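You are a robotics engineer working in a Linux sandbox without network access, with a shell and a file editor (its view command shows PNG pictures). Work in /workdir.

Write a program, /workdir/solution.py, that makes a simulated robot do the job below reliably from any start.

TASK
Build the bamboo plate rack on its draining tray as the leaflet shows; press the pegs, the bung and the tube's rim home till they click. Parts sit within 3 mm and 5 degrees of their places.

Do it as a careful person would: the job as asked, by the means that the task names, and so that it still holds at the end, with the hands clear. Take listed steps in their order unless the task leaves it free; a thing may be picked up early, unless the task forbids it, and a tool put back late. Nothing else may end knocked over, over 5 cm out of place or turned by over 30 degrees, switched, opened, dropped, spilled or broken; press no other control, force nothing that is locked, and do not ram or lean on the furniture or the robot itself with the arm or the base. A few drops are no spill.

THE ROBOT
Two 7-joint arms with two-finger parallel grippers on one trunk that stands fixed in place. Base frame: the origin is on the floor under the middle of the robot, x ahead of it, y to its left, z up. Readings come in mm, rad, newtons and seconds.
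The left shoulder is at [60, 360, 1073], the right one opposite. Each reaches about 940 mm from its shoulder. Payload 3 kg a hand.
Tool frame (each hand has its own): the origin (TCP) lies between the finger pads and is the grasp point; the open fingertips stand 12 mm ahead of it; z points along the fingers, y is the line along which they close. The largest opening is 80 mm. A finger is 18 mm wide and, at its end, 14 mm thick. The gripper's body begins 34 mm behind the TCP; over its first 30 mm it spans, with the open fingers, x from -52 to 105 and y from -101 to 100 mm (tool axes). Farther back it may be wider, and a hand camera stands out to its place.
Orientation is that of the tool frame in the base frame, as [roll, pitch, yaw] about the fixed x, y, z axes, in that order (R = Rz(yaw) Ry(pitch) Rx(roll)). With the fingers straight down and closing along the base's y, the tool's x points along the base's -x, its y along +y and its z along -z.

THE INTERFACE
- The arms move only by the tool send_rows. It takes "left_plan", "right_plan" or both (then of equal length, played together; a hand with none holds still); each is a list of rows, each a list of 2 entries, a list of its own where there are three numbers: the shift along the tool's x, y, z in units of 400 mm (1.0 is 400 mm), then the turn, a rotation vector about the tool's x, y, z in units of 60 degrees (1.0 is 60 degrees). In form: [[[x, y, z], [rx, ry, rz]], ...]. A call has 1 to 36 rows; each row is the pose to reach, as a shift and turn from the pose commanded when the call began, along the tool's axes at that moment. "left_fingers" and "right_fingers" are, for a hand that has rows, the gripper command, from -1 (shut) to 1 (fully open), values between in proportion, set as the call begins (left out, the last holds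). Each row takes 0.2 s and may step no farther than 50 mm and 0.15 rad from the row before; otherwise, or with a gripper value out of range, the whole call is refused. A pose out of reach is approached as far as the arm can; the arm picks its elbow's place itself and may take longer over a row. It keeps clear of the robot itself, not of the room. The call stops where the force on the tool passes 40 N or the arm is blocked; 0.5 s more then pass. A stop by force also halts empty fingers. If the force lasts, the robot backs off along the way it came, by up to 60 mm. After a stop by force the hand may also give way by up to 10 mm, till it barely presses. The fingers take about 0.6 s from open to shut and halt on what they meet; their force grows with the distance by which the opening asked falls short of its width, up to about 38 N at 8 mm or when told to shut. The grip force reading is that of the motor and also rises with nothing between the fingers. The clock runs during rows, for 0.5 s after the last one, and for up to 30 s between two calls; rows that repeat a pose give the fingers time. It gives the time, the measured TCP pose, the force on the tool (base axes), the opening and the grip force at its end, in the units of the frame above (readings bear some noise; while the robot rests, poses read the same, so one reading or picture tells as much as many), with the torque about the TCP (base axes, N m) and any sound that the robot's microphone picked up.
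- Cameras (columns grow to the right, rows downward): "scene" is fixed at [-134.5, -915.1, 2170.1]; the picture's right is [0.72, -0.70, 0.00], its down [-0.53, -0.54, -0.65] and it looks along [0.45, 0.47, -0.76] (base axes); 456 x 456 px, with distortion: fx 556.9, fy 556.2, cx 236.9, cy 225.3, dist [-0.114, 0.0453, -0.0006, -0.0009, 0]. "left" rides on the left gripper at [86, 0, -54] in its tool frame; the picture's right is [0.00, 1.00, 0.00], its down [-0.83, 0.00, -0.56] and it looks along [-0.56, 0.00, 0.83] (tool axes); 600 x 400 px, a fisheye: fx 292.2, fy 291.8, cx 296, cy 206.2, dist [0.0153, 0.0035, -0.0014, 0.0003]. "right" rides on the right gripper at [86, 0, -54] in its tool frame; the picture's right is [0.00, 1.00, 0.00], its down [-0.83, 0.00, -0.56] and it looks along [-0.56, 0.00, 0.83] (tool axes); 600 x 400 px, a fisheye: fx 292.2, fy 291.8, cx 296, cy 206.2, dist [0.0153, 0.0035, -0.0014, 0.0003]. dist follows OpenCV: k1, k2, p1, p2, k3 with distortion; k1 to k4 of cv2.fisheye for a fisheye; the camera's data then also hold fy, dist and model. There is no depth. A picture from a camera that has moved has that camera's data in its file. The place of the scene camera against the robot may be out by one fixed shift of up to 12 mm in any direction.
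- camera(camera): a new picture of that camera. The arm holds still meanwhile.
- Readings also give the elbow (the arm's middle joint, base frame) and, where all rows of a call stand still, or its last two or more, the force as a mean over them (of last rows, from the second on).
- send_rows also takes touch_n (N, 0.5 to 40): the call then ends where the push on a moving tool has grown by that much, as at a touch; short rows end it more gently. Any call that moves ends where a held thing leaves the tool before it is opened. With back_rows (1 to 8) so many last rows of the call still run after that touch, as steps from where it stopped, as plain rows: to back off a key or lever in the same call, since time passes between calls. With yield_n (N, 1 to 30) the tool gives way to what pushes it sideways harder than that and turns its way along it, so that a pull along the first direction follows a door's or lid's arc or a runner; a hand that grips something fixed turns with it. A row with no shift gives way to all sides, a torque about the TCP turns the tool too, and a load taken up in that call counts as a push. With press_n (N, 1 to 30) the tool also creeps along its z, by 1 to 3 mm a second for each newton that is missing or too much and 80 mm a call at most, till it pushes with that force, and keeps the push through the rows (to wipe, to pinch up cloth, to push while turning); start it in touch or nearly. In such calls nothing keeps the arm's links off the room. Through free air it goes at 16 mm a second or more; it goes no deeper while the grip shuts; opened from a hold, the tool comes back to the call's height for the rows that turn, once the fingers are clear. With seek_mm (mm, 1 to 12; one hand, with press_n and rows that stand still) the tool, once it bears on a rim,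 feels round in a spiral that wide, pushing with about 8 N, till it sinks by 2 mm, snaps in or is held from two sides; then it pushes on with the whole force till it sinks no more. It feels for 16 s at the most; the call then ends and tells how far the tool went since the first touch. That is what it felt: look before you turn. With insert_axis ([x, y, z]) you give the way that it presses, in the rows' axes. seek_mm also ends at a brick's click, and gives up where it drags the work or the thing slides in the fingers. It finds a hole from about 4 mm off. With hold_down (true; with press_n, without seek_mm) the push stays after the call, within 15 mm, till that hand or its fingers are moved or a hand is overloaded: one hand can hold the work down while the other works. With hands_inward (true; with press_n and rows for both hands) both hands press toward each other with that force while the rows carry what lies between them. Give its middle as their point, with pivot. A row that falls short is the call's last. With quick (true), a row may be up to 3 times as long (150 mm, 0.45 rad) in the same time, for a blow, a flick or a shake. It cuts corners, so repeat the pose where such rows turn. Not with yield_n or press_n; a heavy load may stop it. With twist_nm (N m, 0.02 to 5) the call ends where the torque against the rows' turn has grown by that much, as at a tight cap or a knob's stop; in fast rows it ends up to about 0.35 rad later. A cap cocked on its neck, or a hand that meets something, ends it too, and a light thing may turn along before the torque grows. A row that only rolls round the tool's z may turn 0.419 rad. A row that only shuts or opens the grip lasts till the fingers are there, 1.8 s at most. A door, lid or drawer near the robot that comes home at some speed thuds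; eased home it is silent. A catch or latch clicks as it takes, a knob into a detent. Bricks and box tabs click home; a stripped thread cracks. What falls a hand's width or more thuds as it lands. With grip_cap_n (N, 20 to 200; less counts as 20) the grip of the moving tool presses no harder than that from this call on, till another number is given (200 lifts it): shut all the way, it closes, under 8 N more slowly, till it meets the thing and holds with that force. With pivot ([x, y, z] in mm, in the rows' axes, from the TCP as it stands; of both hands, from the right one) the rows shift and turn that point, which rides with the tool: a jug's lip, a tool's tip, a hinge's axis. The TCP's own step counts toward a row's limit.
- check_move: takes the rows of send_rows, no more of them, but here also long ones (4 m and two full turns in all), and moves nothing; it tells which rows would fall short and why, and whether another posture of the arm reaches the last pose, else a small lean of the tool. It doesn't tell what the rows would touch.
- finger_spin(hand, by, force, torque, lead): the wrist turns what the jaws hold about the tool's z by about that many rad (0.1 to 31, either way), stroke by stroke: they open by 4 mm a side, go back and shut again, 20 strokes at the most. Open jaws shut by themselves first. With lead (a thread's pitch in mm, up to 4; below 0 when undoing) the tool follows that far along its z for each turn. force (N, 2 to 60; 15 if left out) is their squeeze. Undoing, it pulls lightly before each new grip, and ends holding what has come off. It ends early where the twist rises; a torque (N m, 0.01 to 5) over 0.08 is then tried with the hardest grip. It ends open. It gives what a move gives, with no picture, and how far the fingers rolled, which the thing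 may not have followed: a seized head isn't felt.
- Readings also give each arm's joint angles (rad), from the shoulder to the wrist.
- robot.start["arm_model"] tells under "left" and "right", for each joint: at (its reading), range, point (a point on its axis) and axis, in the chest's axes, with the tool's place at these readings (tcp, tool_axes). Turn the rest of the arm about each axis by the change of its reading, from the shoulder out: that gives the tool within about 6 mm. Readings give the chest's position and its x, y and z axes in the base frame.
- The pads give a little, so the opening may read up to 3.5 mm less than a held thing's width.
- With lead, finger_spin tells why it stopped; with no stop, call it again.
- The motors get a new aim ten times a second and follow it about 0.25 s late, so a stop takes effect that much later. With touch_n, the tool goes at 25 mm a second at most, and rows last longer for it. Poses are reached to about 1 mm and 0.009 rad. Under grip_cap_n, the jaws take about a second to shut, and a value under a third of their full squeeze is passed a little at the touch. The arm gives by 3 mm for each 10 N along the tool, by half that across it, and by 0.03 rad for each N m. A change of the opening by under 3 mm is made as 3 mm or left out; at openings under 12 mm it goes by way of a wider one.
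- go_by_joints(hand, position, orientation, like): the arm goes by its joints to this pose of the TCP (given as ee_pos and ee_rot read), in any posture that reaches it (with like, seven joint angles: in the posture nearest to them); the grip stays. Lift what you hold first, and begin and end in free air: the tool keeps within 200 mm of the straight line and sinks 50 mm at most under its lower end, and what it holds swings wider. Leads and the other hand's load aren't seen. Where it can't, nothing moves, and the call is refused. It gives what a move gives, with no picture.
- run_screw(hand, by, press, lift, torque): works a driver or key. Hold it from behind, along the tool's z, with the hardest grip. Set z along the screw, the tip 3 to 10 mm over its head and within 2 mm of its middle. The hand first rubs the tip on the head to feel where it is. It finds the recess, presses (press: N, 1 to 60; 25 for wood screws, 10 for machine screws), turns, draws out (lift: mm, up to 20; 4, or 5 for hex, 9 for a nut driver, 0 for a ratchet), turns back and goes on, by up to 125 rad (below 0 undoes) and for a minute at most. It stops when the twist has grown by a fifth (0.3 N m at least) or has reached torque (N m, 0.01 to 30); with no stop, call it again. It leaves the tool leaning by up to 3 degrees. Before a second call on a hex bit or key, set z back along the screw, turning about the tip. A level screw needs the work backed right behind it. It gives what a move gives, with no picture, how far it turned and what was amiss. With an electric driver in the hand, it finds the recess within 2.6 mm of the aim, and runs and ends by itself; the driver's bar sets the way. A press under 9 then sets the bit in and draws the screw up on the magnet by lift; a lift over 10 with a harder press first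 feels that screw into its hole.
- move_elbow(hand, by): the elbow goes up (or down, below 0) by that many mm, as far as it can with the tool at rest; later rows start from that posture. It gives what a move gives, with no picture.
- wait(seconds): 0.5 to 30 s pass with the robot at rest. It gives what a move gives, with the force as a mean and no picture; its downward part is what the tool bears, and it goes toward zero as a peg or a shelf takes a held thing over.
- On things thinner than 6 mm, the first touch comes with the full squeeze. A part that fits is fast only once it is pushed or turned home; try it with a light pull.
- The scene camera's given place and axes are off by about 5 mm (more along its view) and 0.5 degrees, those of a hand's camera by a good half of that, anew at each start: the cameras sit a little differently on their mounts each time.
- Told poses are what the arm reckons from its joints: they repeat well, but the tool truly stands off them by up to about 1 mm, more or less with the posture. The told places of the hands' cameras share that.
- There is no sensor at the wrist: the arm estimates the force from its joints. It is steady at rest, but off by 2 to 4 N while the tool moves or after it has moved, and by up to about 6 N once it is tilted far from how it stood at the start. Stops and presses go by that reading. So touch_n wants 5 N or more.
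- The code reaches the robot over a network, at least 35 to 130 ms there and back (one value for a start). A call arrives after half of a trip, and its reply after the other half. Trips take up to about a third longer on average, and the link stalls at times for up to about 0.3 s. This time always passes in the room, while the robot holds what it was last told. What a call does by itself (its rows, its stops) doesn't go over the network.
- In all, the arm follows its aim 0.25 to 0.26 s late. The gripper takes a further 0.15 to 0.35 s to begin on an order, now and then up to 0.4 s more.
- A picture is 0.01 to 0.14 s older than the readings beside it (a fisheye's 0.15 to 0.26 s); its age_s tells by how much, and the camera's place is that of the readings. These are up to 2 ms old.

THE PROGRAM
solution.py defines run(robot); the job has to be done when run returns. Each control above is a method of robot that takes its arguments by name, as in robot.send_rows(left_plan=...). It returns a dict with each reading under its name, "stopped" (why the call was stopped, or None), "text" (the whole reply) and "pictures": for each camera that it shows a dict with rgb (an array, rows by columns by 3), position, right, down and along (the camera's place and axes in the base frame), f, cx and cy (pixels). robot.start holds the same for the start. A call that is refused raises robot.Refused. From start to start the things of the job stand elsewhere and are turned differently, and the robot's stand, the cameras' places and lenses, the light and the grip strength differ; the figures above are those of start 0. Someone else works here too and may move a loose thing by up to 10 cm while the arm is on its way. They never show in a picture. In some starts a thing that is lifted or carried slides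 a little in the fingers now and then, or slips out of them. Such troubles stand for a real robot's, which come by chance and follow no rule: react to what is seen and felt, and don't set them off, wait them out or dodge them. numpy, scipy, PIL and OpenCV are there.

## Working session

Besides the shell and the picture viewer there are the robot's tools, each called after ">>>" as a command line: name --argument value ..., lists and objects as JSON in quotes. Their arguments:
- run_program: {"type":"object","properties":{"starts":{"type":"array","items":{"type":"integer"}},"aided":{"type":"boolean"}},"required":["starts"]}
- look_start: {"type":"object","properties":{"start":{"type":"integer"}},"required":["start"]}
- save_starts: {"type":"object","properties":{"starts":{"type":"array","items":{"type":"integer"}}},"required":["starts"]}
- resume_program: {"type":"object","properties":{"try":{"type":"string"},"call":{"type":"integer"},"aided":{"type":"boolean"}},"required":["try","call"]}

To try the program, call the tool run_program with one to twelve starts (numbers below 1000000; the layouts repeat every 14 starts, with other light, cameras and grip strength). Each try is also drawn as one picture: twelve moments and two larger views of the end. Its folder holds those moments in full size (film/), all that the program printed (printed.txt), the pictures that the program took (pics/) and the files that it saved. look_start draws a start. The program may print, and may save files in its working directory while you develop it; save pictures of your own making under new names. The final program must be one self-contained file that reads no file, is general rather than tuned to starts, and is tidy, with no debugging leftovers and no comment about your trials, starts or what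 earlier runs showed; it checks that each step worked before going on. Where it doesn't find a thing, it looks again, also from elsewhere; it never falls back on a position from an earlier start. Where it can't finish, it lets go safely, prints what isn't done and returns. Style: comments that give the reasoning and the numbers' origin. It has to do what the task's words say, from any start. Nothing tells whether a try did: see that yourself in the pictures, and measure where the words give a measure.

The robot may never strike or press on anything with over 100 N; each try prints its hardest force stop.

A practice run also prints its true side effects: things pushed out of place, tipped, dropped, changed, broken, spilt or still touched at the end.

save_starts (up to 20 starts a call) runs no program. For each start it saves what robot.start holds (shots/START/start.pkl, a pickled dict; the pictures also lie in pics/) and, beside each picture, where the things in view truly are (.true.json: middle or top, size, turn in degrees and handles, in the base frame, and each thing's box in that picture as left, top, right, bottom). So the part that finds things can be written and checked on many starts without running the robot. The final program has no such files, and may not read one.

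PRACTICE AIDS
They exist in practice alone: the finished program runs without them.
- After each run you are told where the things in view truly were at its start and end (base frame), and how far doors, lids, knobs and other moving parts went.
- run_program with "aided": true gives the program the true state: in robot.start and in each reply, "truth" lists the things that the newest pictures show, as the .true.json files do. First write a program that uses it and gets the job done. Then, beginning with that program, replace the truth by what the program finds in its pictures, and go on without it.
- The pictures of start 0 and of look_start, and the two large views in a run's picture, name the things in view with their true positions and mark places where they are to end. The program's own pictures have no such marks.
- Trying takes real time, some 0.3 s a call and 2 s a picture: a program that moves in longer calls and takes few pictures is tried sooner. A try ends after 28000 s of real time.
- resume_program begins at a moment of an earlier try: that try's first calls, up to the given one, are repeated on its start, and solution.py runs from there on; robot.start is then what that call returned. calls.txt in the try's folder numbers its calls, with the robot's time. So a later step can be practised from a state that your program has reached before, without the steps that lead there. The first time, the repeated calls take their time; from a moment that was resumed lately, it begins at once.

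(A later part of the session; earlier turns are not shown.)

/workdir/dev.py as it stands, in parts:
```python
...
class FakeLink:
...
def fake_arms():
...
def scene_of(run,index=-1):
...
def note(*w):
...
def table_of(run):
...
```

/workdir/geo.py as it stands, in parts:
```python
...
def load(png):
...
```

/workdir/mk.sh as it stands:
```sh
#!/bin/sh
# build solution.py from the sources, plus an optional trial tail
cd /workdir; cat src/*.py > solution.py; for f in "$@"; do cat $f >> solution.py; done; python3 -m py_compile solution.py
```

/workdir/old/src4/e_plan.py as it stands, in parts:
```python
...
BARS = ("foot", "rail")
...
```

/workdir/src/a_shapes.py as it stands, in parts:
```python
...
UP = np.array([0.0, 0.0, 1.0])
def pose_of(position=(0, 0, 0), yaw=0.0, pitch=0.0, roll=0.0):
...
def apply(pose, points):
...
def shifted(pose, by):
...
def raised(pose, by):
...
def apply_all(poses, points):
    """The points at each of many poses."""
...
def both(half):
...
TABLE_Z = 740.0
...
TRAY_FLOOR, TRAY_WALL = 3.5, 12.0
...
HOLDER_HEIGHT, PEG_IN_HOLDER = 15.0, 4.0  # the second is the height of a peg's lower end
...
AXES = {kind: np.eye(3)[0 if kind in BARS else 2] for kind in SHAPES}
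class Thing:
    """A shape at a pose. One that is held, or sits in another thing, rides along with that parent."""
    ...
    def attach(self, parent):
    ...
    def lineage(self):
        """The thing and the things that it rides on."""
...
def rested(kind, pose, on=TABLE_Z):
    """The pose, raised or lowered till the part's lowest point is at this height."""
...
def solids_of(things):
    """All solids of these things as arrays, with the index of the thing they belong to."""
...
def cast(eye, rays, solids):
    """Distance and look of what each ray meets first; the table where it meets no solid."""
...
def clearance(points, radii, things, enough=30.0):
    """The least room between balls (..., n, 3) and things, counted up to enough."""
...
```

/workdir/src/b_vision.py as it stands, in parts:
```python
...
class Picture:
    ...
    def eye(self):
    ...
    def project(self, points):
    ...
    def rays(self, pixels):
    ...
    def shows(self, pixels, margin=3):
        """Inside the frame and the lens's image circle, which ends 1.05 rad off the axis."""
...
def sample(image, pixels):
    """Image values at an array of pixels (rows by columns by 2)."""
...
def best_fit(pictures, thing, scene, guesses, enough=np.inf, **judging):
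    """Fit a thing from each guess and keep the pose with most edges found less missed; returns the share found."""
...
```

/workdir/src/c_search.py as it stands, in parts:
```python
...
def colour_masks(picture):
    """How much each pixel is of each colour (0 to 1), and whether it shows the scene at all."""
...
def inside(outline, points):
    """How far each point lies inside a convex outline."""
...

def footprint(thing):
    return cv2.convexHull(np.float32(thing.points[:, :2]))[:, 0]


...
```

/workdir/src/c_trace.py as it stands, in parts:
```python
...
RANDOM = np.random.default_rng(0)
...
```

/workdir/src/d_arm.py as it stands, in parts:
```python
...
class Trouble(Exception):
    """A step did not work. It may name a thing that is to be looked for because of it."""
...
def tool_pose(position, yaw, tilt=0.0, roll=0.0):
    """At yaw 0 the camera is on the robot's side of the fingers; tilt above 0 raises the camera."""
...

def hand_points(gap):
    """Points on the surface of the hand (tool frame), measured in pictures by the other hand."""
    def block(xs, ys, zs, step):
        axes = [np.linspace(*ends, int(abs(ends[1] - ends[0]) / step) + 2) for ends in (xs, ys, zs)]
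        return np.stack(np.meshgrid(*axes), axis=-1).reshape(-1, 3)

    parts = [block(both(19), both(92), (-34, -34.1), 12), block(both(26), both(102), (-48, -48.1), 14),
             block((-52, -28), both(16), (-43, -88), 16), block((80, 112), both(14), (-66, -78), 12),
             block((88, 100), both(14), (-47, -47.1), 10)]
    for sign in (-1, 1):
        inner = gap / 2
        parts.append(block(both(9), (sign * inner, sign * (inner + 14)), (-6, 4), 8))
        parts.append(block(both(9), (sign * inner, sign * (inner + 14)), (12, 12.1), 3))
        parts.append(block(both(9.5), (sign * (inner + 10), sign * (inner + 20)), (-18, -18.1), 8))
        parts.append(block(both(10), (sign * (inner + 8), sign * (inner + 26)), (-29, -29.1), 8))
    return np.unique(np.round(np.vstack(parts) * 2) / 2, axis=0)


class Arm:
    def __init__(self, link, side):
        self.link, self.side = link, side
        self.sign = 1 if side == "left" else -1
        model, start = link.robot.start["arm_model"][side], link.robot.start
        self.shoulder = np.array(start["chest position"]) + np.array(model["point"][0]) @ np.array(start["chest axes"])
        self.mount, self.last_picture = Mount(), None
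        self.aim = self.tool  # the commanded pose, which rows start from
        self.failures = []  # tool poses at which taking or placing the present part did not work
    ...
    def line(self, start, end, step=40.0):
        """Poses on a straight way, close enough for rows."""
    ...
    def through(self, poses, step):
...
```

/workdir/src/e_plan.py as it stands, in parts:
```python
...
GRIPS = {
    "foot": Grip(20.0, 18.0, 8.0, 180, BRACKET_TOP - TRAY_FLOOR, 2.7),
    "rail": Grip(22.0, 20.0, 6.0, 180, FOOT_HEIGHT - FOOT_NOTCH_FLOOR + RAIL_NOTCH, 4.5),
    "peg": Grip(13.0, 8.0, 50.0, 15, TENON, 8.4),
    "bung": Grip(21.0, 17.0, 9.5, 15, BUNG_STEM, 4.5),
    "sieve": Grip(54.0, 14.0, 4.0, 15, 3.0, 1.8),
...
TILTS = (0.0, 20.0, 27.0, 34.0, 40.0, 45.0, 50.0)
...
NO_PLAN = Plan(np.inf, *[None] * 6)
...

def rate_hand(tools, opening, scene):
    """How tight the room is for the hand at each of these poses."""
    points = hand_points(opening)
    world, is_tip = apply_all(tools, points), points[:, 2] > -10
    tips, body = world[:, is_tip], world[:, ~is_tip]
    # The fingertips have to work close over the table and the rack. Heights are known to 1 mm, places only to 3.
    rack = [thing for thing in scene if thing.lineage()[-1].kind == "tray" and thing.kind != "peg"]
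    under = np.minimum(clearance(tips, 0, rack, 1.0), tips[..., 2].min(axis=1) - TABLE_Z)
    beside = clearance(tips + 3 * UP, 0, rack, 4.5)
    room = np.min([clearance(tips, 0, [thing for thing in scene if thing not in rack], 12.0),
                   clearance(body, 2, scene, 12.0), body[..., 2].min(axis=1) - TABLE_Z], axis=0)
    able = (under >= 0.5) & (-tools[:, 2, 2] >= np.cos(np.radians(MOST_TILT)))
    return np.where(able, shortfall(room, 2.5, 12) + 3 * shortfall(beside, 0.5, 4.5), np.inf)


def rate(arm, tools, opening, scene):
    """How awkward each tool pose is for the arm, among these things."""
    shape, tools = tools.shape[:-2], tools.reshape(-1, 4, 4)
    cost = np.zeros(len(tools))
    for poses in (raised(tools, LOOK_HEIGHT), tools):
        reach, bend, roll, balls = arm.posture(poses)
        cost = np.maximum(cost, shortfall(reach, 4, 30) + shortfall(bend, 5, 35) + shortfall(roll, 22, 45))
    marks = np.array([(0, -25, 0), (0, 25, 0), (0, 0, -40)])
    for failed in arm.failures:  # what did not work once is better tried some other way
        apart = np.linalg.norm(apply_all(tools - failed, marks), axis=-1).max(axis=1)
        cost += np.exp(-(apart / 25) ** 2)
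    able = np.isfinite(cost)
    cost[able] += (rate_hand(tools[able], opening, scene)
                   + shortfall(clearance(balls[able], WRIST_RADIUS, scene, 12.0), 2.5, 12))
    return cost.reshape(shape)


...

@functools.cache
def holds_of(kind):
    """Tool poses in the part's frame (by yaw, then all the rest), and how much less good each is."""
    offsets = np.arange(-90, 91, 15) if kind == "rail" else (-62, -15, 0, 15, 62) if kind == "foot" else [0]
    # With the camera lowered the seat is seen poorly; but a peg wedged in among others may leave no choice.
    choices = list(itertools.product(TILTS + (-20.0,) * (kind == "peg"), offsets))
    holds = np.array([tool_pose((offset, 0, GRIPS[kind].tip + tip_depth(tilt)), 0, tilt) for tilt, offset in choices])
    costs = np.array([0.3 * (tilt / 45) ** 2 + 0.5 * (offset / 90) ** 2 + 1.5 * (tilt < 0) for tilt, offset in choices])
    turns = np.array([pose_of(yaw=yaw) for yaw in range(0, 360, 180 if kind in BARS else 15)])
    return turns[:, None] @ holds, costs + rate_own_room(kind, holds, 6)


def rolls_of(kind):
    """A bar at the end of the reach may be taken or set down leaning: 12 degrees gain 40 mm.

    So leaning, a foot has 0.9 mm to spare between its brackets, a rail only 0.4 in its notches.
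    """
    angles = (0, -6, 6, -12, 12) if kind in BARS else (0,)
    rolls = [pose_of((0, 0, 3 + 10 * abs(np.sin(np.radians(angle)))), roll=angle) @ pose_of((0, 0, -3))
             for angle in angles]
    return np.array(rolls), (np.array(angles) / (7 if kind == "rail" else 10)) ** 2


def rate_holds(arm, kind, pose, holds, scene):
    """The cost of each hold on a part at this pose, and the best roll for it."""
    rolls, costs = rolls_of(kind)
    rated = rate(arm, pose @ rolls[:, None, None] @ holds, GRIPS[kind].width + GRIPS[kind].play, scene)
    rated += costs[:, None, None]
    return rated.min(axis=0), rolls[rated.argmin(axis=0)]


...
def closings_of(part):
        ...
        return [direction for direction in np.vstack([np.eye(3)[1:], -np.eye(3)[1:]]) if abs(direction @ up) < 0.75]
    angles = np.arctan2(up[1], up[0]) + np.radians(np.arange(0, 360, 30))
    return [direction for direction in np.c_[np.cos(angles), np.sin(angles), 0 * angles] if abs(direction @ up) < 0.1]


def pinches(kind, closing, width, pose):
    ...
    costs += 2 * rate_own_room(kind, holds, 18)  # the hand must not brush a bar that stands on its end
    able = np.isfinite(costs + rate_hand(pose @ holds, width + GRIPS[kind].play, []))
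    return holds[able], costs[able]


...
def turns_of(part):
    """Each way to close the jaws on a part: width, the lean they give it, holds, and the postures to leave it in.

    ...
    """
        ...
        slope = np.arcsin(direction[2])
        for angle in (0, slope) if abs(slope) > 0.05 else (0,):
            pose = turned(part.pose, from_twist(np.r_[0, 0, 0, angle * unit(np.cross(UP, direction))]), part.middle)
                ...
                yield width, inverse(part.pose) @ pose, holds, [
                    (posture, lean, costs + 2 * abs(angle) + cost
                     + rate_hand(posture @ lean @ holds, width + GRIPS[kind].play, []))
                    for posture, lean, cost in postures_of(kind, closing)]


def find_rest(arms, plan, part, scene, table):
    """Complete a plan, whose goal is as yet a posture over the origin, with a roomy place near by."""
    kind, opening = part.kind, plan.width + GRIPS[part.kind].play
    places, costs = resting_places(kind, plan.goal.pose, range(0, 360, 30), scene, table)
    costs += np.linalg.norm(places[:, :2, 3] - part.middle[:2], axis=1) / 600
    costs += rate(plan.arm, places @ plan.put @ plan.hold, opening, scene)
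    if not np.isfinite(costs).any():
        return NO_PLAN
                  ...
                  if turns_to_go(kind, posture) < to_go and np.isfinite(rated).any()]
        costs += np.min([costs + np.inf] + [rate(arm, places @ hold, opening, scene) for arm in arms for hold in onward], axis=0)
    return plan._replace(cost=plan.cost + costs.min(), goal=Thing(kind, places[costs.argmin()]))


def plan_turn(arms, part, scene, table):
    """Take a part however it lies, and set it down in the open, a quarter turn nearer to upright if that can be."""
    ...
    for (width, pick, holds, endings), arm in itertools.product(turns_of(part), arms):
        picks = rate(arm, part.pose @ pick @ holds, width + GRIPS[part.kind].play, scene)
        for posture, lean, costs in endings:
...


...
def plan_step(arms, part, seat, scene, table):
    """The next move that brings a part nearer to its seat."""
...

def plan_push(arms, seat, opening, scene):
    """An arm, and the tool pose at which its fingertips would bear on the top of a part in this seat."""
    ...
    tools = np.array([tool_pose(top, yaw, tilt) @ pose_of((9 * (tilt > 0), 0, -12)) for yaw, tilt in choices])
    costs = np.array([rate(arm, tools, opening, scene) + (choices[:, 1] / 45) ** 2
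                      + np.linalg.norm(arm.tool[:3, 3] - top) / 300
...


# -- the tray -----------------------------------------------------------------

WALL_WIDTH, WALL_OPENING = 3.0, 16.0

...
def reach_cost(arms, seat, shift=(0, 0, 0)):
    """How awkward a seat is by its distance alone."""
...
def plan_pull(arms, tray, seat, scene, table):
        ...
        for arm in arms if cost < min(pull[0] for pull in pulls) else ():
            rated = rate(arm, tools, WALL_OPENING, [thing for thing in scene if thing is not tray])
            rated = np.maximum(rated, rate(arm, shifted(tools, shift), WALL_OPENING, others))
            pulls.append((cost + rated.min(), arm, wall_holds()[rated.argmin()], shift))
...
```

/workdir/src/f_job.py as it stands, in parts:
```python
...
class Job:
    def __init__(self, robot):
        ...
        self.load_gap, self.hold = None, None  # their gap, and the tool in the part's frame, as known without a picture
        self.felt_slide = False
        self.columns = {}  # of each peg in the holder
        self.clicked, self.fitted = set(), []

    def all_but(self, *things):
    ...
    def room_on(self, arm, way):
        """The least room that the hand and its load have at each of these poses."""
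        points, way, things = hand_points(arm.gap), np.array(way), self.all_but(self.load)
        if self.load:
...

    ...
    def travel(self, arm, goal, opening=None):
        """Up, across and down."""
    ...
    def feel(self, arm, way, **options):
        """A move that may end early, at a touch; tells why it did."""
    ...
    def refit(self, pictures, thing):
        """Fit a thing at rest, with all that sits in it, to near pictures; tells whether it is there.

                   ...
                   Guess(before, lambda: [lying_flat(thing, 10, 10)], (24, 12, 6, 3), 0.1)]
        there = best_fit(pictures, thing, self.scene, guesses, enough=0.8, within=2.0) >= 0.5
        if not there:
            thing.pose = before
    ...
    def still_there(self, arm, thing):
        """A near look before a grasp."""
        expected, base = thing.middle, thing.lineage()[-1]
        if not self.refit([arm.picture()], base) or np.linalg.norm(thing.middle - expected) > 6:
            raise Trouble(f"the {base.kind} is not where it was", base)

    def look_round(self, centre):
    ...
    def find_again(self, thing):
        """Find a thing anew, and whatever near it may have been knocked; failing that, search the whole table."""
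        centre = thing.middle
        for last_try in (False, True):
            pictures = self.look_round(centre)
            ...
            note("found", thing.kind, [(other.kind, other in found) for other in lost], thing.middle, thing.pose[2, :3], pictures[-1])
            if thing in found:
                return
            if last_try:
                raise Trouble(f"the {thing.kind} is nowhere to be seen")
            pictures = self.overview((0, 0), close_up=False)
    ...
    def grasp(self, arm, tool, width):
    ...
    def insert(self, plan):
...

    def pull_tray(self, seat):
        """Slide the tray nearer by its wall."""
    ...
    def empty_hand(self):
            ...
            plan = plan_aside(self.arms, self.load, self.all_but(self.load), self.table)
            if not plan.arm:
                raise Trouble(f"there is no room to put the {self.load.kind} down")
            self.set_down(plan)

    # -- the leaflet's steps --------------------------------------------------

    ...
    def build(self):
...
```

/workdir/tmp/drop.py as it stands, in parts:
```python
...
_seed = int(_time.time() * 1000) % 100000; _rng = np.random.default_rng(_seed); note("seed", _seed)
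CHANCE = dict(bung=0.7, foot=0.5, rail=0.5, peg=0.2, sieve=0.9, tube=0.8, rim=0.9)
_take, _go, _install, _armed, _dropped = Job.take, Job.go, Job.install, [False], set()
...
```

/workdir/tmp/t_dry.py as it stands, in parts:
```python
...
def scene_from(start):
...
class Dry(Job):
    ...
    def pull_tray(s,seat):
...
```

View /workdir/tmp/a.png

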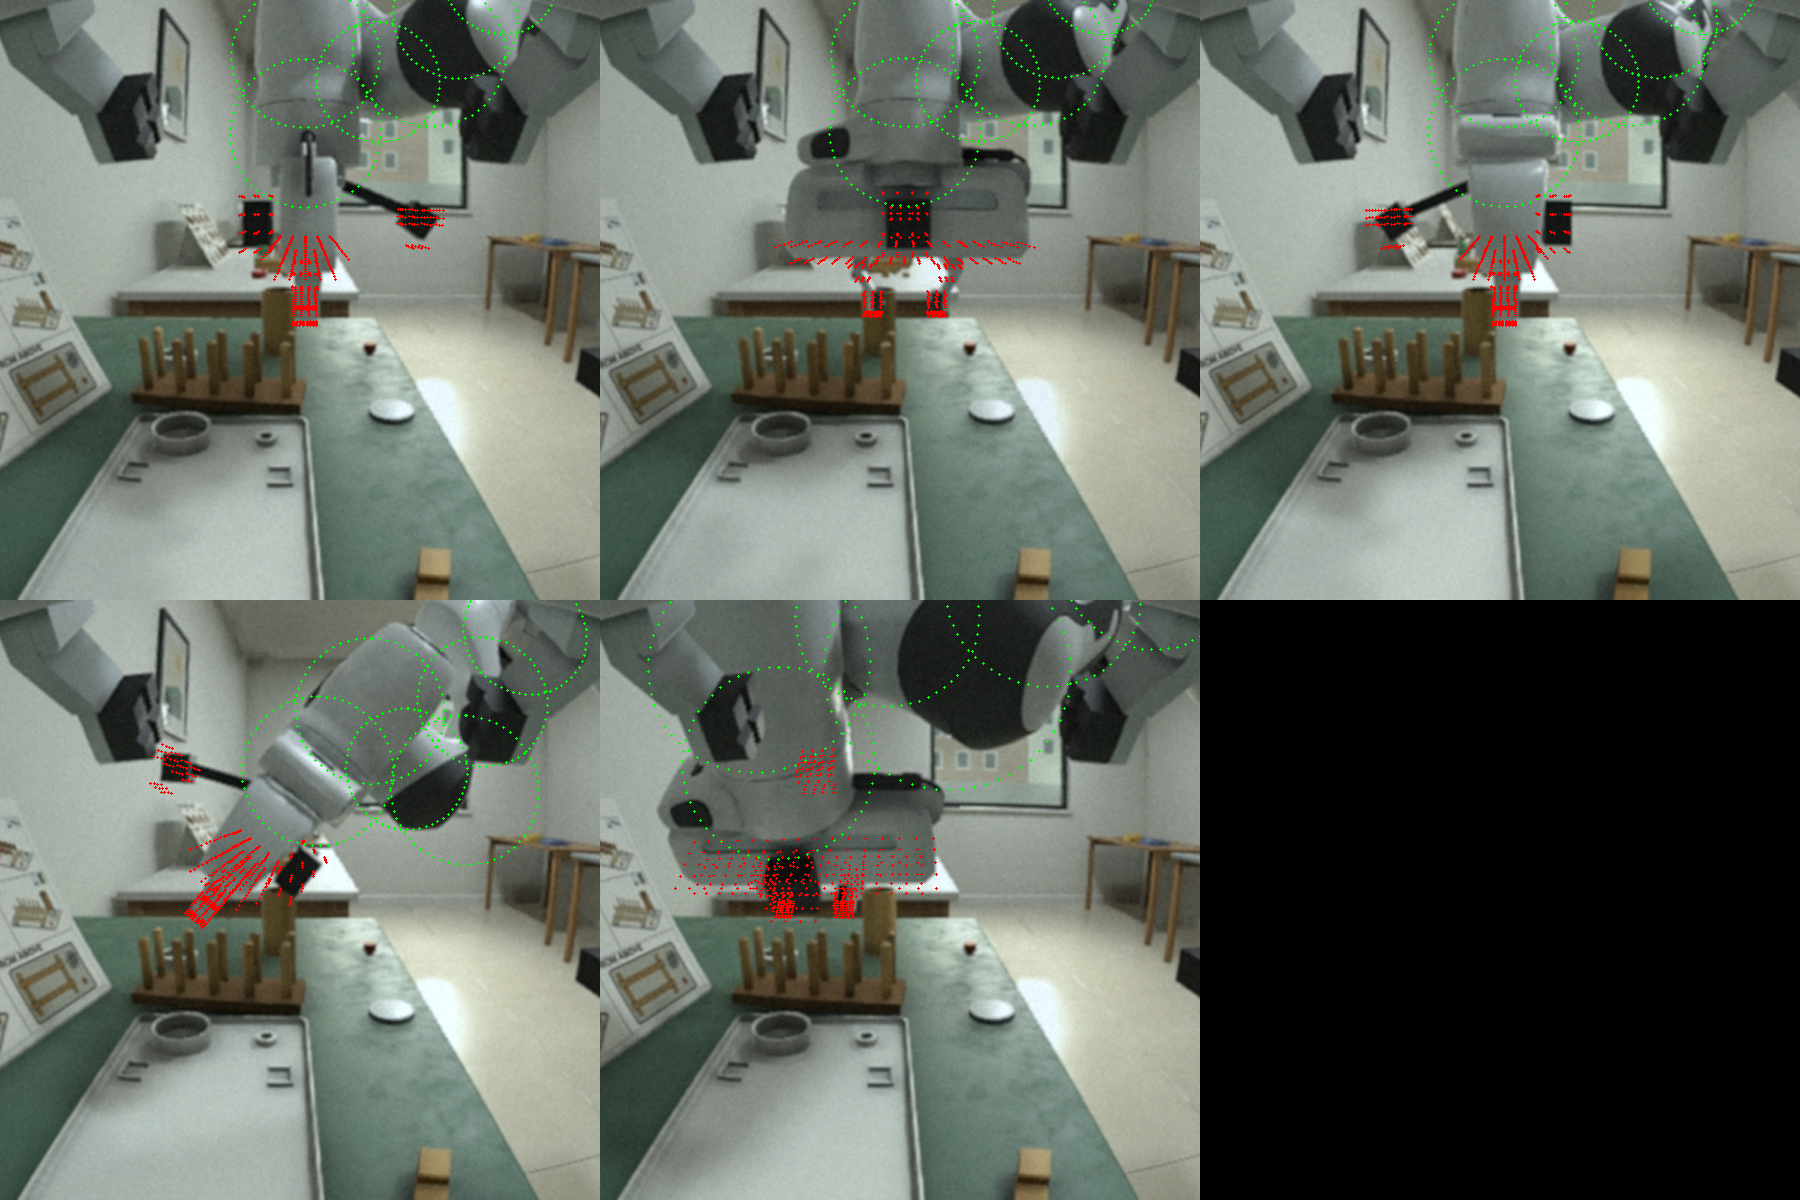

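```bash
cd /workdir && mkdir -p old/src7 && cp src/*.py old/src7/ && cat tmp/t_dry.py && time ./py tmp/t_dry.py 0 1 2 3 4 5 6 7 9 10 11 > tmp/d1.txt 2>&1; cat tmp/d1.txt | cut -c1-400
```

```text
"""plan every layout without the robot"""
from dev import *
import dev, time
VERBOSE[0]=False
RUNS={0:'027_start0',1:'014_start1',2:'026_start2',3:'022_start3',4:'023_start4',5:'027_start5',6:'027_start6',7:'027_start7',8:'008_start8',9:'026_start9',10:'027_start10',11:'027_start11',12:'008_start12'}
table=table_of('027_start0')
def scene_from(start):
    sc=scene_of(RUNS[start],0); pegs=[t for t in sc if t.kind=='peg']
    return sc,{p:i//2 for i,p in enumerate(pegs)}
class Dry(Job):
    def take(s,part,plan):
        a=plan.arm; s.load=part
        s.out.append('%s%s%s %.1f t%d%s%s'%(part.kind[:2],a.side[0].upper(),'' if plan.goal.parent else '>rest',plan.cost,a.angles(part.pose@plan.pick@plan.hold)[1],
            ' o%d'%plan.hold[0,3] if part.kind in BARS else '', ' r%d/%d'%(lean_of(plan.pick),lean_of(plan.put)) if lean_of(plan.pick)+lean_of(plan.put)>1 else ''))
    def set_down(s,plan):
        s.load.attach(plan.goal.parent); s.load.pose=plan.goal.pose; s.load=None
    def put_in(s,plan):
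        part=s.load; s.set_down(plan); s.clicked.add(part)
        if part.kind in PRESSED+('sieve',):
            arm,tool=plan_push(s.arms,part,46*(part.kind=='rim'),s.all_but(part))
            if part.kind!='peg' or not arm: s.out[-1]+=' push:'+('%s%d'%(arm.side[0],arm.angles(tool)[1]) if arm else 'NONE')
    def pull_tray(s,seat):
        cost,arm,hold,shift=plan_pull(s.arms,s.tray,seat,s.scene,s.table); now=reach_cost(s.arms,seat)
        s.out.append('PULL %.1f->%.1f %s'%(now,cost,shift))
        if cost<now: s.tray.pose=shifted(s.tray.pose,shift)
    def sort_out(s,*a): raise SystemError
if __name__=='__main__':
  for start in map(int,sys.argv[1:]):
    try: made=scene_from(start)
    except Exception as e: print(start,'no scene',repr(e)); continue
    job=Dry(FakeLink().robot); job.scene,job.columns=made; job.tray=job.scene[0]; job.table=table; job.out=[]; t=time.time()
    try: job.build()
    except (Trouble,SystemError) as e: job.out.append('FAILED %r'%e)
    print(start,'%.0fs'%(time.time()-t),' | '.join(job.out),flush=True)
0 13s buR 0.0 t0 push:r0 | foL 0.6 t19 o-15 r0/6 | foL 0.8 t20 o-62 | raL>rest 2.5 t0 o0 | raR 0.4 t0 o-60 | raL 1.0 t0 o-45 r0/6 | peR 0.2 t33 | peR 0.9 t26 | peR 0.9 t19 | peR 0.7 t0 | peR 0.0 t0 | peR 0.1 t19 | peR 0.2 t0 | peR 0.0 t0 | peR 0.0 t0 | peR 0.0 t0 | siR 1.2 t44 push:r0 | tuR 0.1 t19 | riR 0.0 t0 push:r0
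1 10s buR 0.1 t19 push:r0 | foL 0.4 t0 o0 r0/6 | foR 0.0 t0 o0 | raL 1.5 t0 o60 r0/6 | raL 0.3 t0 o-60 | peR 0.1 t19 | peR 0.7 t19 | peR 0.1 t0 | peR 0.0 t0 | peR 0.2 t20 | peR 0.0 t0 | peR 0.0 t0 | peR 0.0 t0 | peR 0.0 t0 | peR 0.1 t19 | siR 0.0 t0 push:r0 | tuR 0.0 t0 | riR 0.1 t19 push:r0
2 9s buR 0.1 t26 push:r0 | foL 0.4 t0 o0 r0/6 | foL 0.2 t34 o-15 | raL 1.6 t0 o-60 r0/6 | raL 0.0 t0 o0 | peR 0.1 t27 | peR 0.8 t20 | peR 0.9 t20 | peR 0.6 t20 | peR 0.8 t34 | peR 0.0 t0 | peR 0.0 t0 | peR 0.0 t0 | peR 0.2 t20 | peR 0.6 t27 | siR 0.0 t0 push:r0 | tuR 0.0 t0 | riR 0.0 t0 push:r0
3 9s buR 0.0 t0 push:r0 | foL 0.4 t0 o0 r0/6 | foL 0.2 t34 o-15 | raL 1.2 t0 o60 r0/6 | raL 1.8 t45 o-60 | peR 0.1 t20 | peR 0.9 t20 | peR 1.0 t40 | peR 0.6 t20 | peR 0.2 t0 | peR 0.0 t0 | peR 0.0 t0 | peR 0.0 t0 | peR 0.0 t0 | peR 0.0 t0 | siR 0.0 t0 push:r0 | tuR 0.1 t20 | riR 0.0 t0 push:r0
4 12s buR 0.0 t0 push:l0 | PULL inf->1.7 [-57.96 -15.53   0.  ] | foR 1.5 t0 o62 r0/6 | foL 0.1 t20 o0 | raL 0.1 t20 o15 | raL 0.0 t0 o-15 | peR 0.1 t19 | peR 0.0 t0 | peR 0.0 t0 | peR 0.1 t0 | peR 1.2 t26 | peR 0.1 t19 | peR 0.1 t19 | peR 0.0 t0 | peR 0.1 t19 | peR 1.2 t49 | siR 0.0 t0 push:l0 | tuR 0.1 t27 | riR 0.0 t0 push:l0
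5 12s buL 0.0 t0 push:l0 | foL 0.4 t0 o0 r0/6 | foL 0.0 t0 o0 | raL 0.0 t0 o0 | raL 2.2 t39 o-75 r6/0 | peL 0.1 t27 | peL 0.4 t27 | peR 0.9 t20 | peR 0.2 t0 | peR 0.1 t0 | peR 0.1 t20 | peR 0.0 t0 | peR 0.0 t0 | peR 0.0 t0 | peR 0.2 t20 | siR 0.0 t0 push:r0 | tuR 0.0 t0 | riR>rest 3.5 t33 | riR 0.0 t0 push:r0
6 14s buR>rest 2.3 t20 | buL 0.3 t27 push:l27 | foL 0.4 t0 o0 r0/6 | foL 0.7 t0 o-62 r6/0 | raL 0.0 t0 o0 | raL 0.0 t0 o0 | peL 0.0 t0 | peR 0.1 t20 | peR 0.0 t0 | peR 0.1 t20 | peR 0.3 t20 | peL 0.1 t20 | peL 0.1 t20 | peR 0.0 t0 | peR 0.1 t20 | peR 0.1 t27 | siR>rest 2.1 t19 | siL 0.1 t19 push:l20 | tuL 0.1 t19 | riR>rest 3.2 t39 | riL 0.1 t19 push:l19
7 13s buR 0.0 t0 push:r0 | foL 0.5 t19 o15 r0/6 | foR 0.2 t0 o-62 | raL>rest 3.3 t0 o0 | raR 1.3 t0 o-60 r0/6 | raL 0.2 t0 o-60 | peR 0.1 t19 | peR 1.0 t39 | peR 1.0 t39 | peR 0.6 t19 | peR 0.6 t26 | peR 0.0 t0 | peR 0.0 t0 | peR 0.0 t0 | peR 0.1 t19 | peR 0.3 t26 | siR 0.1 t19 push:r20 | tuR 0.1 t19 | riR 0.1 t19 push:r19
9 12s buR 0.2 t27 push:l0 | foL 0.9 t34 o-62 r0/6 | foL 0.0 t0 o0 | raL 0.2 t0 o-60 | raL 1.7 t0 o-60 r0/6 | peR 0.0 t0 | peR 0.0 t0 | peR 0.0 t0 | peR 0.0 t0 | peR 0.0 t0 | peR 0.1 t20 | peR 0.2 t20 | peR 0.0 t0 | peR 0.0 t0 | peR 0.0 t0 | siR 0.0 t0 push:l0 | tuR 0.2 t34 | riR 0.0 t0 push:l0
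10 8s buR 0.1 t19 push:r0 | foL 0.4 t0 o0 r0/6 | foL 0.3 t33 o15 | raL 0.6 t0 o-60 | raL 0.0 t0 o0 | peL 0.1 t20 | peL 0.9 t27 | peR 1.0 t40 | peR 1.0 t40 | peR 1.0 t40 | peR 0.1 t20 | peR 0.5 t20 | peR 0.2 t0 | peR 0.0 t0 | peR 0.0 t0 | siR 0.5 t19 push:r19 | tuR 0.1 t20 | riR 0.1 t20 push:r19
11 13s buR 0.0 t0 push:l0 | PULL inf->1.1 [-42.5  -11.39   0.  ] | foR 1.4 t0 o-62 r0/6 | foL 0.0 t0 o0 | raL 0.2 t20 o30 | raL 0.2 t0 o-45 | peR 0.1 t19 | peR 0.0 t0 | peR 0.0 t0 | peR 0.0 t0 | peR 0.0 t0 | peR 0.1 t19 | peR 0.1 t19 | peR 0.0 t0 | peR 0.0 t0 | peR 0.0 t0 | siR 0.1 t20 push:l0 | tuR 0.0 t0 | riR 0.3 t39 push:l0
real	2m4.488s
user	2m3.811s
sys	0m0.652s
```

```bash
cd /workdir && python3 - <<'EOF'
import re
def sub(path, old, new, count=1):
    s = open(path).read(); assert s.count(old) >= 1, (path, old); assert count != 1 or s.count(old) == 1, (path, old, s.count(old))
    open(path, 'w').write(s.replace(old, new))
a = 'src/d_arm.py'
s = open(a).read()
i, j = s.index('def hand_points(gap):'), s.index('class Arm:')
s = s[:i] + '''@functools.cache
def hand_points(gap, play=0.0):
    """Points on the hand (tool frame), measured in pictures by the other hand; the fingers may open by play more."""
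    def block(xs, ys, zs, step):
        axes = [np.linspace(*ends, int(np.ceil(abs(ends[1] - ends[0]) / step)) + 1) for ends in (xs, ys, zs)]
        return np.stack(np.meshgrid(*axes), axis=-1).reshape(-1, 3)

    # The body's front, the box on its back, and the camera.
    parts = [block(both(19), both(92), (-34, -34), 12), block(both(26), both(102), (-48, -48), 14),
             block((-52, -28), both(16), (-43, -88), 16), block((80, 112), both(14), (-66, -78), 12),
             block((88, 100), both(14), (-47, -47), 10)]
    for sign in (-1, 1):
        parts.append(block((sign * 26, sign * 26), both(100), (-64, -100), 18))
        parts.append(block((sign * 31, sign * 31), both(95), (-122, -122), 18))
        inner, outer = gap / 2, (gap + play) / 2
        for half, ys, zs, step in ((9, (0, 14), (-6, 4), 10), (9, (0, 14), (12, 12), 3),
                                   (9.5, (10, 20), (-18, -18), 8), (10, (8, 26), (-29, -29), 10)):
            parts.append(block(both(half), (sign * (inner + ys[0]), sign * (outer + ys[1])), zs, step))
    return np.vstack(parts)


''' + s[j:]
open(a, 'w').write(s)
p = 'src/e_plan.py'
sub(p, '''def rate_hand(tools, opening, scene):
    """How tight the room is for the hand at each of these poses."""
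    points = hand_points(opening)
    world, is_tip = apply_all(tools, points), points[:, 2] > -10
''', '''def hand_for(kind, width=None):
    """The room that the hand takes up as it opens and closes on a part."""
    return hand_points(width or GRIPS[kind].width, GRIPS[kind].play)


def rate_hand(tools, hand, scene):
    """How tight the room is for the hand's points at each of these poses."""
    world, is_tip = apply_all(tools, hand), hand[:, 2] > -10
''')
sub(p, 'def rate(arm, tools, opening, scene):', 'def rate(arm, tools, hand, scene):')
sub(p, 'rate_hand(tools[able], opening, scene)', 'rate_hand(tools[able], hand, scene)')
sub(p, 'holds, GRIPS[kind].width + GRIPS[kind].play, scene)', 'holds, hand_for(kind), scene)')
sub(p, 'rate_hand(pose @ holds, width + GRIPS[kind].play, [])', 'rate_hand(pose @ holds, hand_for(kind, width), [])')
sub(p, 'rate_hand(posture @ lean @ holds, width + GRIPS[kind].play, [])', 'rate_hand(posture @ lean @ holds, hand_for(kind, width), [])')
sub(p, 'kind, opening = part.kind, plan.width + GRIPS[part.kind].play', 'kind, hand = part.kind, hand_for(part.kind, plan.width)')
sub(p, '''    costs += rate(plan.arm, places @ plan.put @ plan.hold, opening, scene)
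''', '''    costs += rate(plan.arm, places @ plan.put @ plan.hold, hand, scene)
    for failed in plan.arm.failures:  # something unseen may stand there
        costs += 2 * np.exp(-(np.linalg.norm(places[:, :2, 3] - failed[:2, 3], axis=1) / 120) ** 2)
''')
sub(p, 'rate(arm, places @ hold, opening, scene)', 'rate(arm, places @ hold, hand, scene)')
sub(p, 'holds, width + GRIPS[part.kind].play, scene)', 'holds, hand_for(part.kind, width), scene)')
sub(p, 'rate(arm, tools, opening, scene) + (choices', 'rate(arm, tools, hand_points(opening), scene) + (choices')
sub(p, 'rate(arm, tools, WALL_OPENING, [', 'rate(arm, tools, hand_points(WALL_OPENING), [')
sub(p, 'shifted(tools, shift), WALL_OPENING, others)', 'shifted(tools, shift), hand_points(WALL_OPENING), others)')
sub(p, '''    angles = np.arctan2(up[1], up[0]) + np.radians(np.arange(0, 360, 30))
    return [direction for direction in np.c_[np.cos(angles), np.sin(angles), 0 * angles] if abs(direction @ up) < 0.1]
''', '''    # A lying one may be taken with the hand rolled by up to 35 degrees about it, which gains reach.
    angles = np.arctan2(up[1], up[0]) + np.radians(np.add.outer((0, 180), (0, 30, 55, 70, 90, 110, 125, 150))).ravel()
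    return [direction for direction in np.c_[np.cos(angles), np.sin(angles), 0 * angles] if abs(direction @ up) < 0.6]
''')
sub(p, "for angle in (0, slope) if abs(slope) > 0.05 else (0,):", "for angle in (0, slope) if kind in BARS and abs(slope) > 0.05 else (0,):")
sub(p, "costs + 2 * abs(angle) + cost\n", "costs + abs(angle) + abs(slope) + cost\n")
j = 'src/f_job.py'
sub(j, 'hand_points(arm.gap), np.array(way)', 'hand_points(round(arm.gap)), np.array(way)')
sub(j, '''        there = best_fit(pictures, thing, self.scene, guesses, enough=0.8, within=2.0) >= 0.5
''', '''        # A thing that lies against another shows poorly, so less will do once a look from all sides has vouched for it.
        least = 0.25 if thing is self.vouched_for else 0.5
        there = best_fit(pictures, thing, self.scene, guesses, enough=0.8, within=2.0) >= least
''')
sub(j, '''        """A near look before a grasp."""
        expected, base = thing.middle, thing.lineage()[-1]
        if not self.refit([arm.picture()], base) or np.linalg.norm(thing.middle - expected) > 6:
            raise Trouble(f"the {base.kind} is not where it was", base)
''', '''        """A near look before a grasp, at the thing and at those that the hand might run into."""
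        picture, expected, base = arm.picture(), thing.middle, thing.lineage()[-1]
        if not self.refit([picture], base) or np.linalg.norm(thing.middle - expected) > 6:
            raise Trouble(f"the {base.kind} is not where it was", base)
        for other in self.all_but(base, self.tray, self.vouched_for):
            if other.kind in BARS + ("tube", "holder") and is_gone(picture, other, self.scene):
                raise Trouble(f"the {other.kind} is not where it was", other)
''')
sub(j, '''        centre = thing.middle
        for last_try in (False, True):''', '''        centre = expected = thing.middle
        for last_try in (False, True):''')
sub(j, '''            if thing in found:
                return
''', '''            if thing in found:
                self.vouched_for = thing if np.linalg.norm(thing.middle - expected) < 4 else None
                return
''')
sub(j, '''        self.felt_slide = False
        self.columns''', '''        self.felt_slide = False
        self.vouched_for = None  # a thing that was doubted, and then found where it was taken to be
        self.columns''')
c = 'src/c_search.py'
sub(c, '''def footprint(thing):''', '''def is_gone(picture, thing, scene):
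    """Whether the picture shows the bare table in much of the place of a wooden thing near by."""
    pixels = picture.project(thing.middle + 0.75 * (thing.points - thing.middle))
    own, rest = (cast(picture.eye, picture.rays(pixels), solids_of(things))[0]
                 for things in ([thing], [picture.hand] + [other for other in scene if other is not thing]))
    shown = picture.shows(pixels) & (own < np.minimum(rest, 350))
    return shown.mean() > 0.2 and sample(colour_masks(picture)["green"], [pixels[shown]]).mean() > 0.4


def footprint(thing):''')
EOF
./mk.sh tmp/log.py && ./py -c "
from dev import *
print(len(hand_points(20,18)),len(hand_points(20)))" && time ./py tmp/t_dry.py 0 1 2 3 4 5 6 7 9 10 11 > tmp/d2.txt 2>&1; cat > tmp/dd.py <<'EOF'
a=open('tmp/d1.txt').read().splitlines(); b=open('tmp/d2.txt').read().splitlines()
for x,y in zip(a,b):
    xs=x.split(' ',2)[2].split(' | '); ys=y.split(' ',2)[2].split(' | ')
    if len(xs)!=len(ys): print(y); continue
    print(y.split()[:2],[p+' => '+q for p,q in zip(xs,ys) if not p.startswith('PULL') and (abs(float(p.split()[1])-float(q.split()[1]))>0.25 or 'NONE' in q) or p.startswith('PULL') and p!=q])
EOF
python3 tmp/dd.py
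```

```text
577 509
['0', '13s'] ['riR 0.0 t0 push:r0 => riR 0.5 t0 push:r0']
['1', '11s'] ['riR 0.1 t19 push:r0 => riR 0.6 t19 push:r0']
['2', '9s'] ['riR 0.0 t0 push:r0 => riR 0.6 t0 push:r0']
['3', '9s'] ['riR 0.0 t0 push:r0 => riR 0.6 t0 push:r0']
['4', '13s'] ['riR 0.0 t0 push:l0 => riR 0.5 t0 push:l0']
['5', '13s'] ['riR 0.0 t0 push:r0 => riR 0.5 t0 push:r0']
['6', '15s'] ['riR>rest 3.2 t39 => riR>rest 3.8 t39', 'riL 0.1 t19 push:l19 => riL 0.6 t20 push:l19']
['7', '14s'] ['riR 0.1 t19 push:r19 => riR 0.6 t19 push:r19']
['9', '13s'] ['riR 0.0 t0 push:l0 => riR 0.6 t0 push:l0']
['10', '8s'] ['siR 0.5 t19 push:r19 => siR 1.6 t26 push:r49', 'riR 0.1 t20 push:r19 => riR 0.6 t20 push:r19']
['11', '13s'] ['riR 0.3 t39 push:l0 => riR 1.0 t33 push:l0']
real	2m12.323s
user	2m11.733s
sys	0m0.700s
```

```bash
cd /workdir && cat > tmp/t_fall.py <<'EOF'
"""share of fallen poses from which the planner gets a part to its seat"""
sys_path=__import__('sys').path; sys_path.insert(0,'/workdir/tmp')
from t_dry import *
rng=np.random.default_rng(int(sys.argv[1])); N=int(sys.argv[2]); KINDS=sys.argv[3].split(','); bad=[]; tally=Counter()
def fallen(job,part,seat):
    others=job.all_but(part)
    for _ in range(200):
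        at=part.middle+rng.random()*(seat.middle-part.middle)+rng.normal(size=3)*(45 if part.kind in('tube','peg','bung') else 20)
        k=part.kind; r=rng.random()
        turn=(pose_of(roll=rng.choice([0,90,180],p=[.65,.3,.05])) if k in BARS else pose_of(pitch=90) if k=='peg' else
              pose_of(pitch=rng.choice([0,90],p=[.3,.7])) if k=='tube' else pose_of(pitch=rng.choice([0,90,180],p=[.3,.4,.3])) if k=='bung' else
              pose_of(pitch=rng.choice([0,180],p=[.8,.2])) if k=='rim' else np.eye(4))
        pose=pose_of(at,rng.uniform(0,360))@turn@pose_of(-part.shape.middle)
        for floor in (0,TRAY_FLOOR,HOLDER_HEIGHT):
            t=Thing(k,rested(k,pose,TABLE_Z+floor+0.01))
            pts=np.vstack([t.points,t.middle+0.5*(t.points-t.middle)])
            if clearance(pts,0,others)>-0.1 and inside(job.table,t.middle)>10 and (not floor or any(inside(footprint(o),t.middle)>3 for o in others if o.kind==('tray' if floor<5 else 'holder'))): return t.pose
class Fall(Dry):
    def install(s,seat,parts):
        part=parts[0]
        if part.kind in KINDS and (part.kind!='peg' or rng.random()<0.2):
            if reach_cost(s.arms,seat)>1.5: s.pull_tray(seat)
            before,par=part.pose,part.parent; part.attach(None)
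            for _ in range(N):
                part.pose=before; pose=fallen(s,part,seat)
                if pose is None: continue
                part.pose=pose; t=time.time(); steps=[]
                for _ in range(6):
                    plan=plan_step(s.arms,part,seat,s.scene,s.table)
                    if not plan.arm or plan.goal.parent: break
                    part.pose=plan.goal.pose; steps.append(round(float(plan.cost),1))
                ok=bool(plan.arm and plan.goal.parent); tally[part.kind,ok]+=1
                if not ok:
                    print('NO',start,part.kind,apply(pose,part.shape.middle),pose[2,:3],'axis',pose[:3,:3]@AXES[part.kind],steps,'%.0fs'%(time.time()-t),flush=True)
                    part.pose=pose; bad.append((start,[(t.kind,t.pose,s.scene.index(t.parent) if t.parent else None) for t in s.scene],s.scene.index(part),seat.pose,s.scene.index(seat.parent)))
            part.pose=before; part.attach(par)
        return super().install(seat,parts)
for start in map(int,sys.argv[4:]):
    job=Fall(FakeLink().robot); job.scene,job.columns=scene_from(start); job.tray=job.scene[0]; job.table=table; job.out=[]
    job.build(); pickle.dump(bad,open('tmp/bad%s.pkl'%sys.argv[1],'wb'))
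print(sorted(tally.items()))
EOF
export OMP_NUM_THREADS=1 OPENBLAS_NUM_THREADS=1; (timeout 560 ./py tmp/t_fall.py 1 3 bung,foot,rail,sieve,tube,rim 0 2 4 6 10 > tmp/f1.txt 2>&1 &) ; timeout 560 ./py tmp/t_fall.py 2 3 bung,foot,rail,sieve,tube,rim 1 3 5 7 9 > tmp/f2.txt 2>&1; sleep 5; cat tmp/f1.txt tmp/f2.txt
```

```text
NO 6 bung [907.53   9.89 750.01] [0. 0. 1.] axis [0. 0. 1.] [] 4s
NO 6 bung [909.76  83.53 750.01] [0. 0. 1.] axis [0. 0. 1.] [] 4s
NO 3 rail [914.43 144.3  751.01] [0. 1. 0.] axis [0.21 0.98 0.  ] [] 1s
NO 3 rail [913.54 193.95 751.02] [0. 0. 1.] axis [-0.12  0.99  0.  ] [] 2s
NO 5 rail [863.    82.13 751.02] [0. 0. 1.] axis [0.17 0.99 0.  ] [] 2s
NO 5 rail [881.23 125.6  751.01] [0. 1. 0.] axis [0.44 0.9  0.  ] [] 1s
NO 5 rail [892.61 130.2  751.01] [0. 1. 0.] axis [-0.39 -0.92  0.  ] [] 1s
NO 7 bung [ 719.7  -191.35  750.01] [-0.  0. -1.] axis [-0. -0. -1.] [] 4s
NO 9 bung [ 699.56 -318.63  765.5 ] [-1.  0.  0.] axis [-0.85 -0.53  0.  ] [] 4s
NO 9 bung [812.35 -33.53 754.  ] [-1.  0.  0.] axis [-0.45  0.9   0.  ] [] 1s
```

```bash
cd /workdir && cat > tmp/ed.py <<'EOF'
def sub(path, old, new):
    s = open(path).read(); assert s.count(old) == 1, (path, old, s.count(old))
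    open(path, 'w').write(s.replace(old, new))
def between(path, start, end, new):
    s = open(path).read(); assert s.count(start) == 1, (start, s.count(start)); i = s.index(start); j = s.index(end, i)
    open(path, 'w').write(s[:i] + new + s[j:])
A, B, C, T, D, P, J = ['/workdir/src/%s.py' % n for n in ('a_shapes', 'b_vision', 'c_search', 'c_trace', 'd_arm', 'e_plan', 'f_job')]
EOF
python3 - <<'EOF'
exec(open('/workdir/tmp/ed.py').read())
between(P, 'def plan_push(', '# -- the tray', '''# -- pressing and sliding -----------------------------------------------------


def pressing_on(spot):
    """Tool poses with the fingertips bearing on a spot from above, and how much less good each is."""
    choices = np.array(list(itertools.product(range(0, 360, 15), TILTS)))
    # A tilted finger bears with its lower edge.
    tools = [tool_pose(spot, yaw, tilt) @ pose_of((9 * (tilt > 0), 0, -12)) for yaw, tilt in choices]
    return np.array(tools), (choices[:, 1] / 45) ** 2


def plan_push(arms, seat, opening, scene):
    """An arm, and the tool pose at which its fingertips would bear on the top of a part in this seat."""
    tools, costs = pressing_on(apply(seat.pose, seat.shape.high * UP))
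    costs = np.array([rate(arm, tools, hand_points(opening), scene) + costs
                      + np.linalg.norm(tools - arm.tool, axis=1) @ [0.05, 0.05, 0.05, 1 / 300] for arm in arms])
    arm, tool = np.unravel_index(costs.argmin(), costs.shape)
    return (arms[arm], tools[tool]) if np.isfinite(costs.min()) else (None, None)


def plan_drag(arms, part, scene, table):
    """How to draw a part that no hand can take to where one can, by its top: arm, tool pose and shift."""
    points, best = part.points, (np.inf, None, None, None)
    holds = [(width, pick @ hold) for width, pick, holds, _ in turns_of(part) for hold in holds]
    if np.ptp(points[:, 2]) > 60 or not holds:  # a tall one would only fall over
        return best[1:]
    hand = hand_for(part.kind, max(width for width, _ in holds))
    grasps = part.pose @ np.array([holds[index][1] for index in RANDOM.permutation(len(holds))[:300]])
    tops = points[points[:, 2] > points[:, 2].max() - 0.5]
    middle, presses = tops.mean(axis=0), []
    for spot in [middle, *(middle + 0.8 * (RANDOM.permutation(tops)[:6] - middle))]:
        tools, costs = pressing_on(spot)  # the farther from its middle, the more it will swing round
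        presses += zip(costs / 3 + np.linalg.norm(spot - middle) / 60, tools)
    costs, tools = map(np.array, zip(*presses))
    starts = {arm: costs + rate(arm, tools, hand_points(0), scene) for arm in arms}
    for length, heading in itertools.product((25, 50, 80, 120), range(0, 360, 20)):
        shift = apply(pose_of(yaw=heading), (length, 0, 0))
        on_way = points + np.linspace(2 * UP, shift + 2 * UP, length // 4)[1:, None]
        if clearance(on_way, 0, scene).min() < -1 or inside(table, points + shift).min() < 0:
            continue
        cost = length / 60 + min(rate(arm, shifted(grasps, shift), hand, scene).min() for arm in arms)
        for arm in arms if cost < best[0] else ():
            few = np.argsort(starts[arm])[:100]
            rated = cost + starts[arm][few] + rate(arm, shifted(tools[few], shift), hand_points(0), scene)
            best = min(best, (rated.min(), arm, tools[few[rated.argmin()]], shift), key=lambda entry: entry[0])
    return best[1:]


''')
sub(P, '# -- the tray -----------------------------------------------------------------\n\n', '')
sub(J, '''    def pull_tray(self, seat):''', '''    def drag(self, part):
        """Draw a part that no hand can take into the open, with the shut fingers pressing on it."""
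        arm, tool, shift = plan_drag(self.arms, part, self.all_but(part), self.table)
        note("drag", part.kind, arm and (arm.side, arm.angles(tool), tool[:3, 3], shift))
        if not arm:
            raise Trouble(f"no hand can take the {part.kind}")
        self.travel(arm, raised(tool, 25), 0)
        self.feel(arm, arm.line(arm.aim, raised(tool, -10), step=1.2), touch_n=6)
        pressed = raised(arm.aim, -2.5)  # the arm gives, which makes some 10 N
        self.feel(arm, arm.through([arm.aim, pressed, shifted(pressed, shift)], 4), touch_n=30)
        part.pose = shifted(part.pose, (arm.tool - pressed)[:3, 3] * [1, 1, 0])

    def pull_tray(self, seat):''')
sub(J, '''                if not plan.arm:
                    raise Trouble(f"no hand can take the {part.kind}")
                note("plan"''', '''                if not plan.arm:
                    doubtful = part
                    self.drag(part)
                    continue
                note("plan"''')
EOF
sed -i 's/        elif w\[0\]==.pull.: cur.append(.PULL.)/&\n        elif w[0]=="drag": cur.append("DRAG"+re.sub(r"\\s+"," ",l[4:].strip()))/' st
cat > tmp/t_drag.py <<'EOF'
from dev import *
import time
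table=table_of('027_start0'); arms=fake_arms()
cases=[]
for f in ('tmp/bad1.pkl','tmp/bad2.pkl'):
    for start,sc,i,seat,par in pickle.load(open(f,'rb')):
        scene=[Thing(k,p) for k,p,_ in sc]
        for t,(k,p,q) in zip(scene,sc):
            if q is not None: t.attach(scene[q])
        cases.append((scene,scene[i]))
for run,kind in (('030_start14','peg'),('030_start17','tube')):
    scene=scene_of(run); cases.append((scene,[t for t in scene if t.kind==kind and t.parent is None][0]))
for scene,part in cases:
    t=time.time(); others=[o for o in scene if o is not part]
    turn=plan_turn(arms,part,others,table)
    arm,tool,shift=plan_drag(arms,part,others,table)
    print(part.kind,part.middle,'turn %.1f'%turn.cost,arm and (arm.side,arm.angles(tool),tool[:3,3],shift),'%.0fs'%(time.time()-t),flush=True)
EOF
./py tmp/t_drag.py
```

```text
rail [914.43 144.3  751.01] turn inf None 4s
rail [913.54 193.95 751.02] turn inf ('left', array([-180.,   40.,    0.]), array([912.72, 193.95, 776.99]), array([-50.,   0.,   0.])) 5s
rail [863.    82.13 751.02] turn inf ('left', array([-180.,   34.,    0.]), array([863.75,  82.13, 777.  ]), array([-19.15, -16.07,   0.  ])) 5s
rail [881.23 125.6  751.01] turn inf ('left', array([-180.,   40.,    0.]), array([878.63, 126.47, 776.99]), array([-13.89, -78.78,   0.  ])) 5s
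rail [892.61 130.2  751.01] turn inf ('left', array([-180.,   45.,    0.]), array([892.31, 129.43, 776.86]), array([-13.89, -78.78,   0.  ])) 4s
bung [ 719.7  -191.35  750.01] turn inf None 8s
peg [ 694.57 -260.24  746.42] turn inf ('right', array([90., -0.,  0.]), array([ 690.04, -258.83,  764.84]), array([-23.49,  -8.55,   0.  ])) 13s
tube [ 905.49 -203.62  766.96] turn 10.1 ('right', array([180.,  34.,   0.]), array([ 906.19, -203.61,  808.72]), array([-25.,   0.,   0.])) 10s
```

```bash
cd /workdir && sed -i 's/peg=0.2/peg=0.03/; s/foot=0.5, rail=0.5/foot=0.7, rail=0.7/' tmp/drop.py && cat >> tmp/drop.py <<'EOF'
_plan_step, _dragged = plan_step, set()
def plan_step(arms, part, seat, scene, table):
    if part in _dropped and part not in _dragged and part.parent is None and np.ptp(part.points[:, 2]) < 60:
        _dragged.add(part)
        if _rng.random() < 0.4: return NO_PLAN
    return _plan_step(arms, part, seat, scene, table)
EOF
./mk.sh tmp/log.py tmp/drop.py
```

```text
(no output)
```

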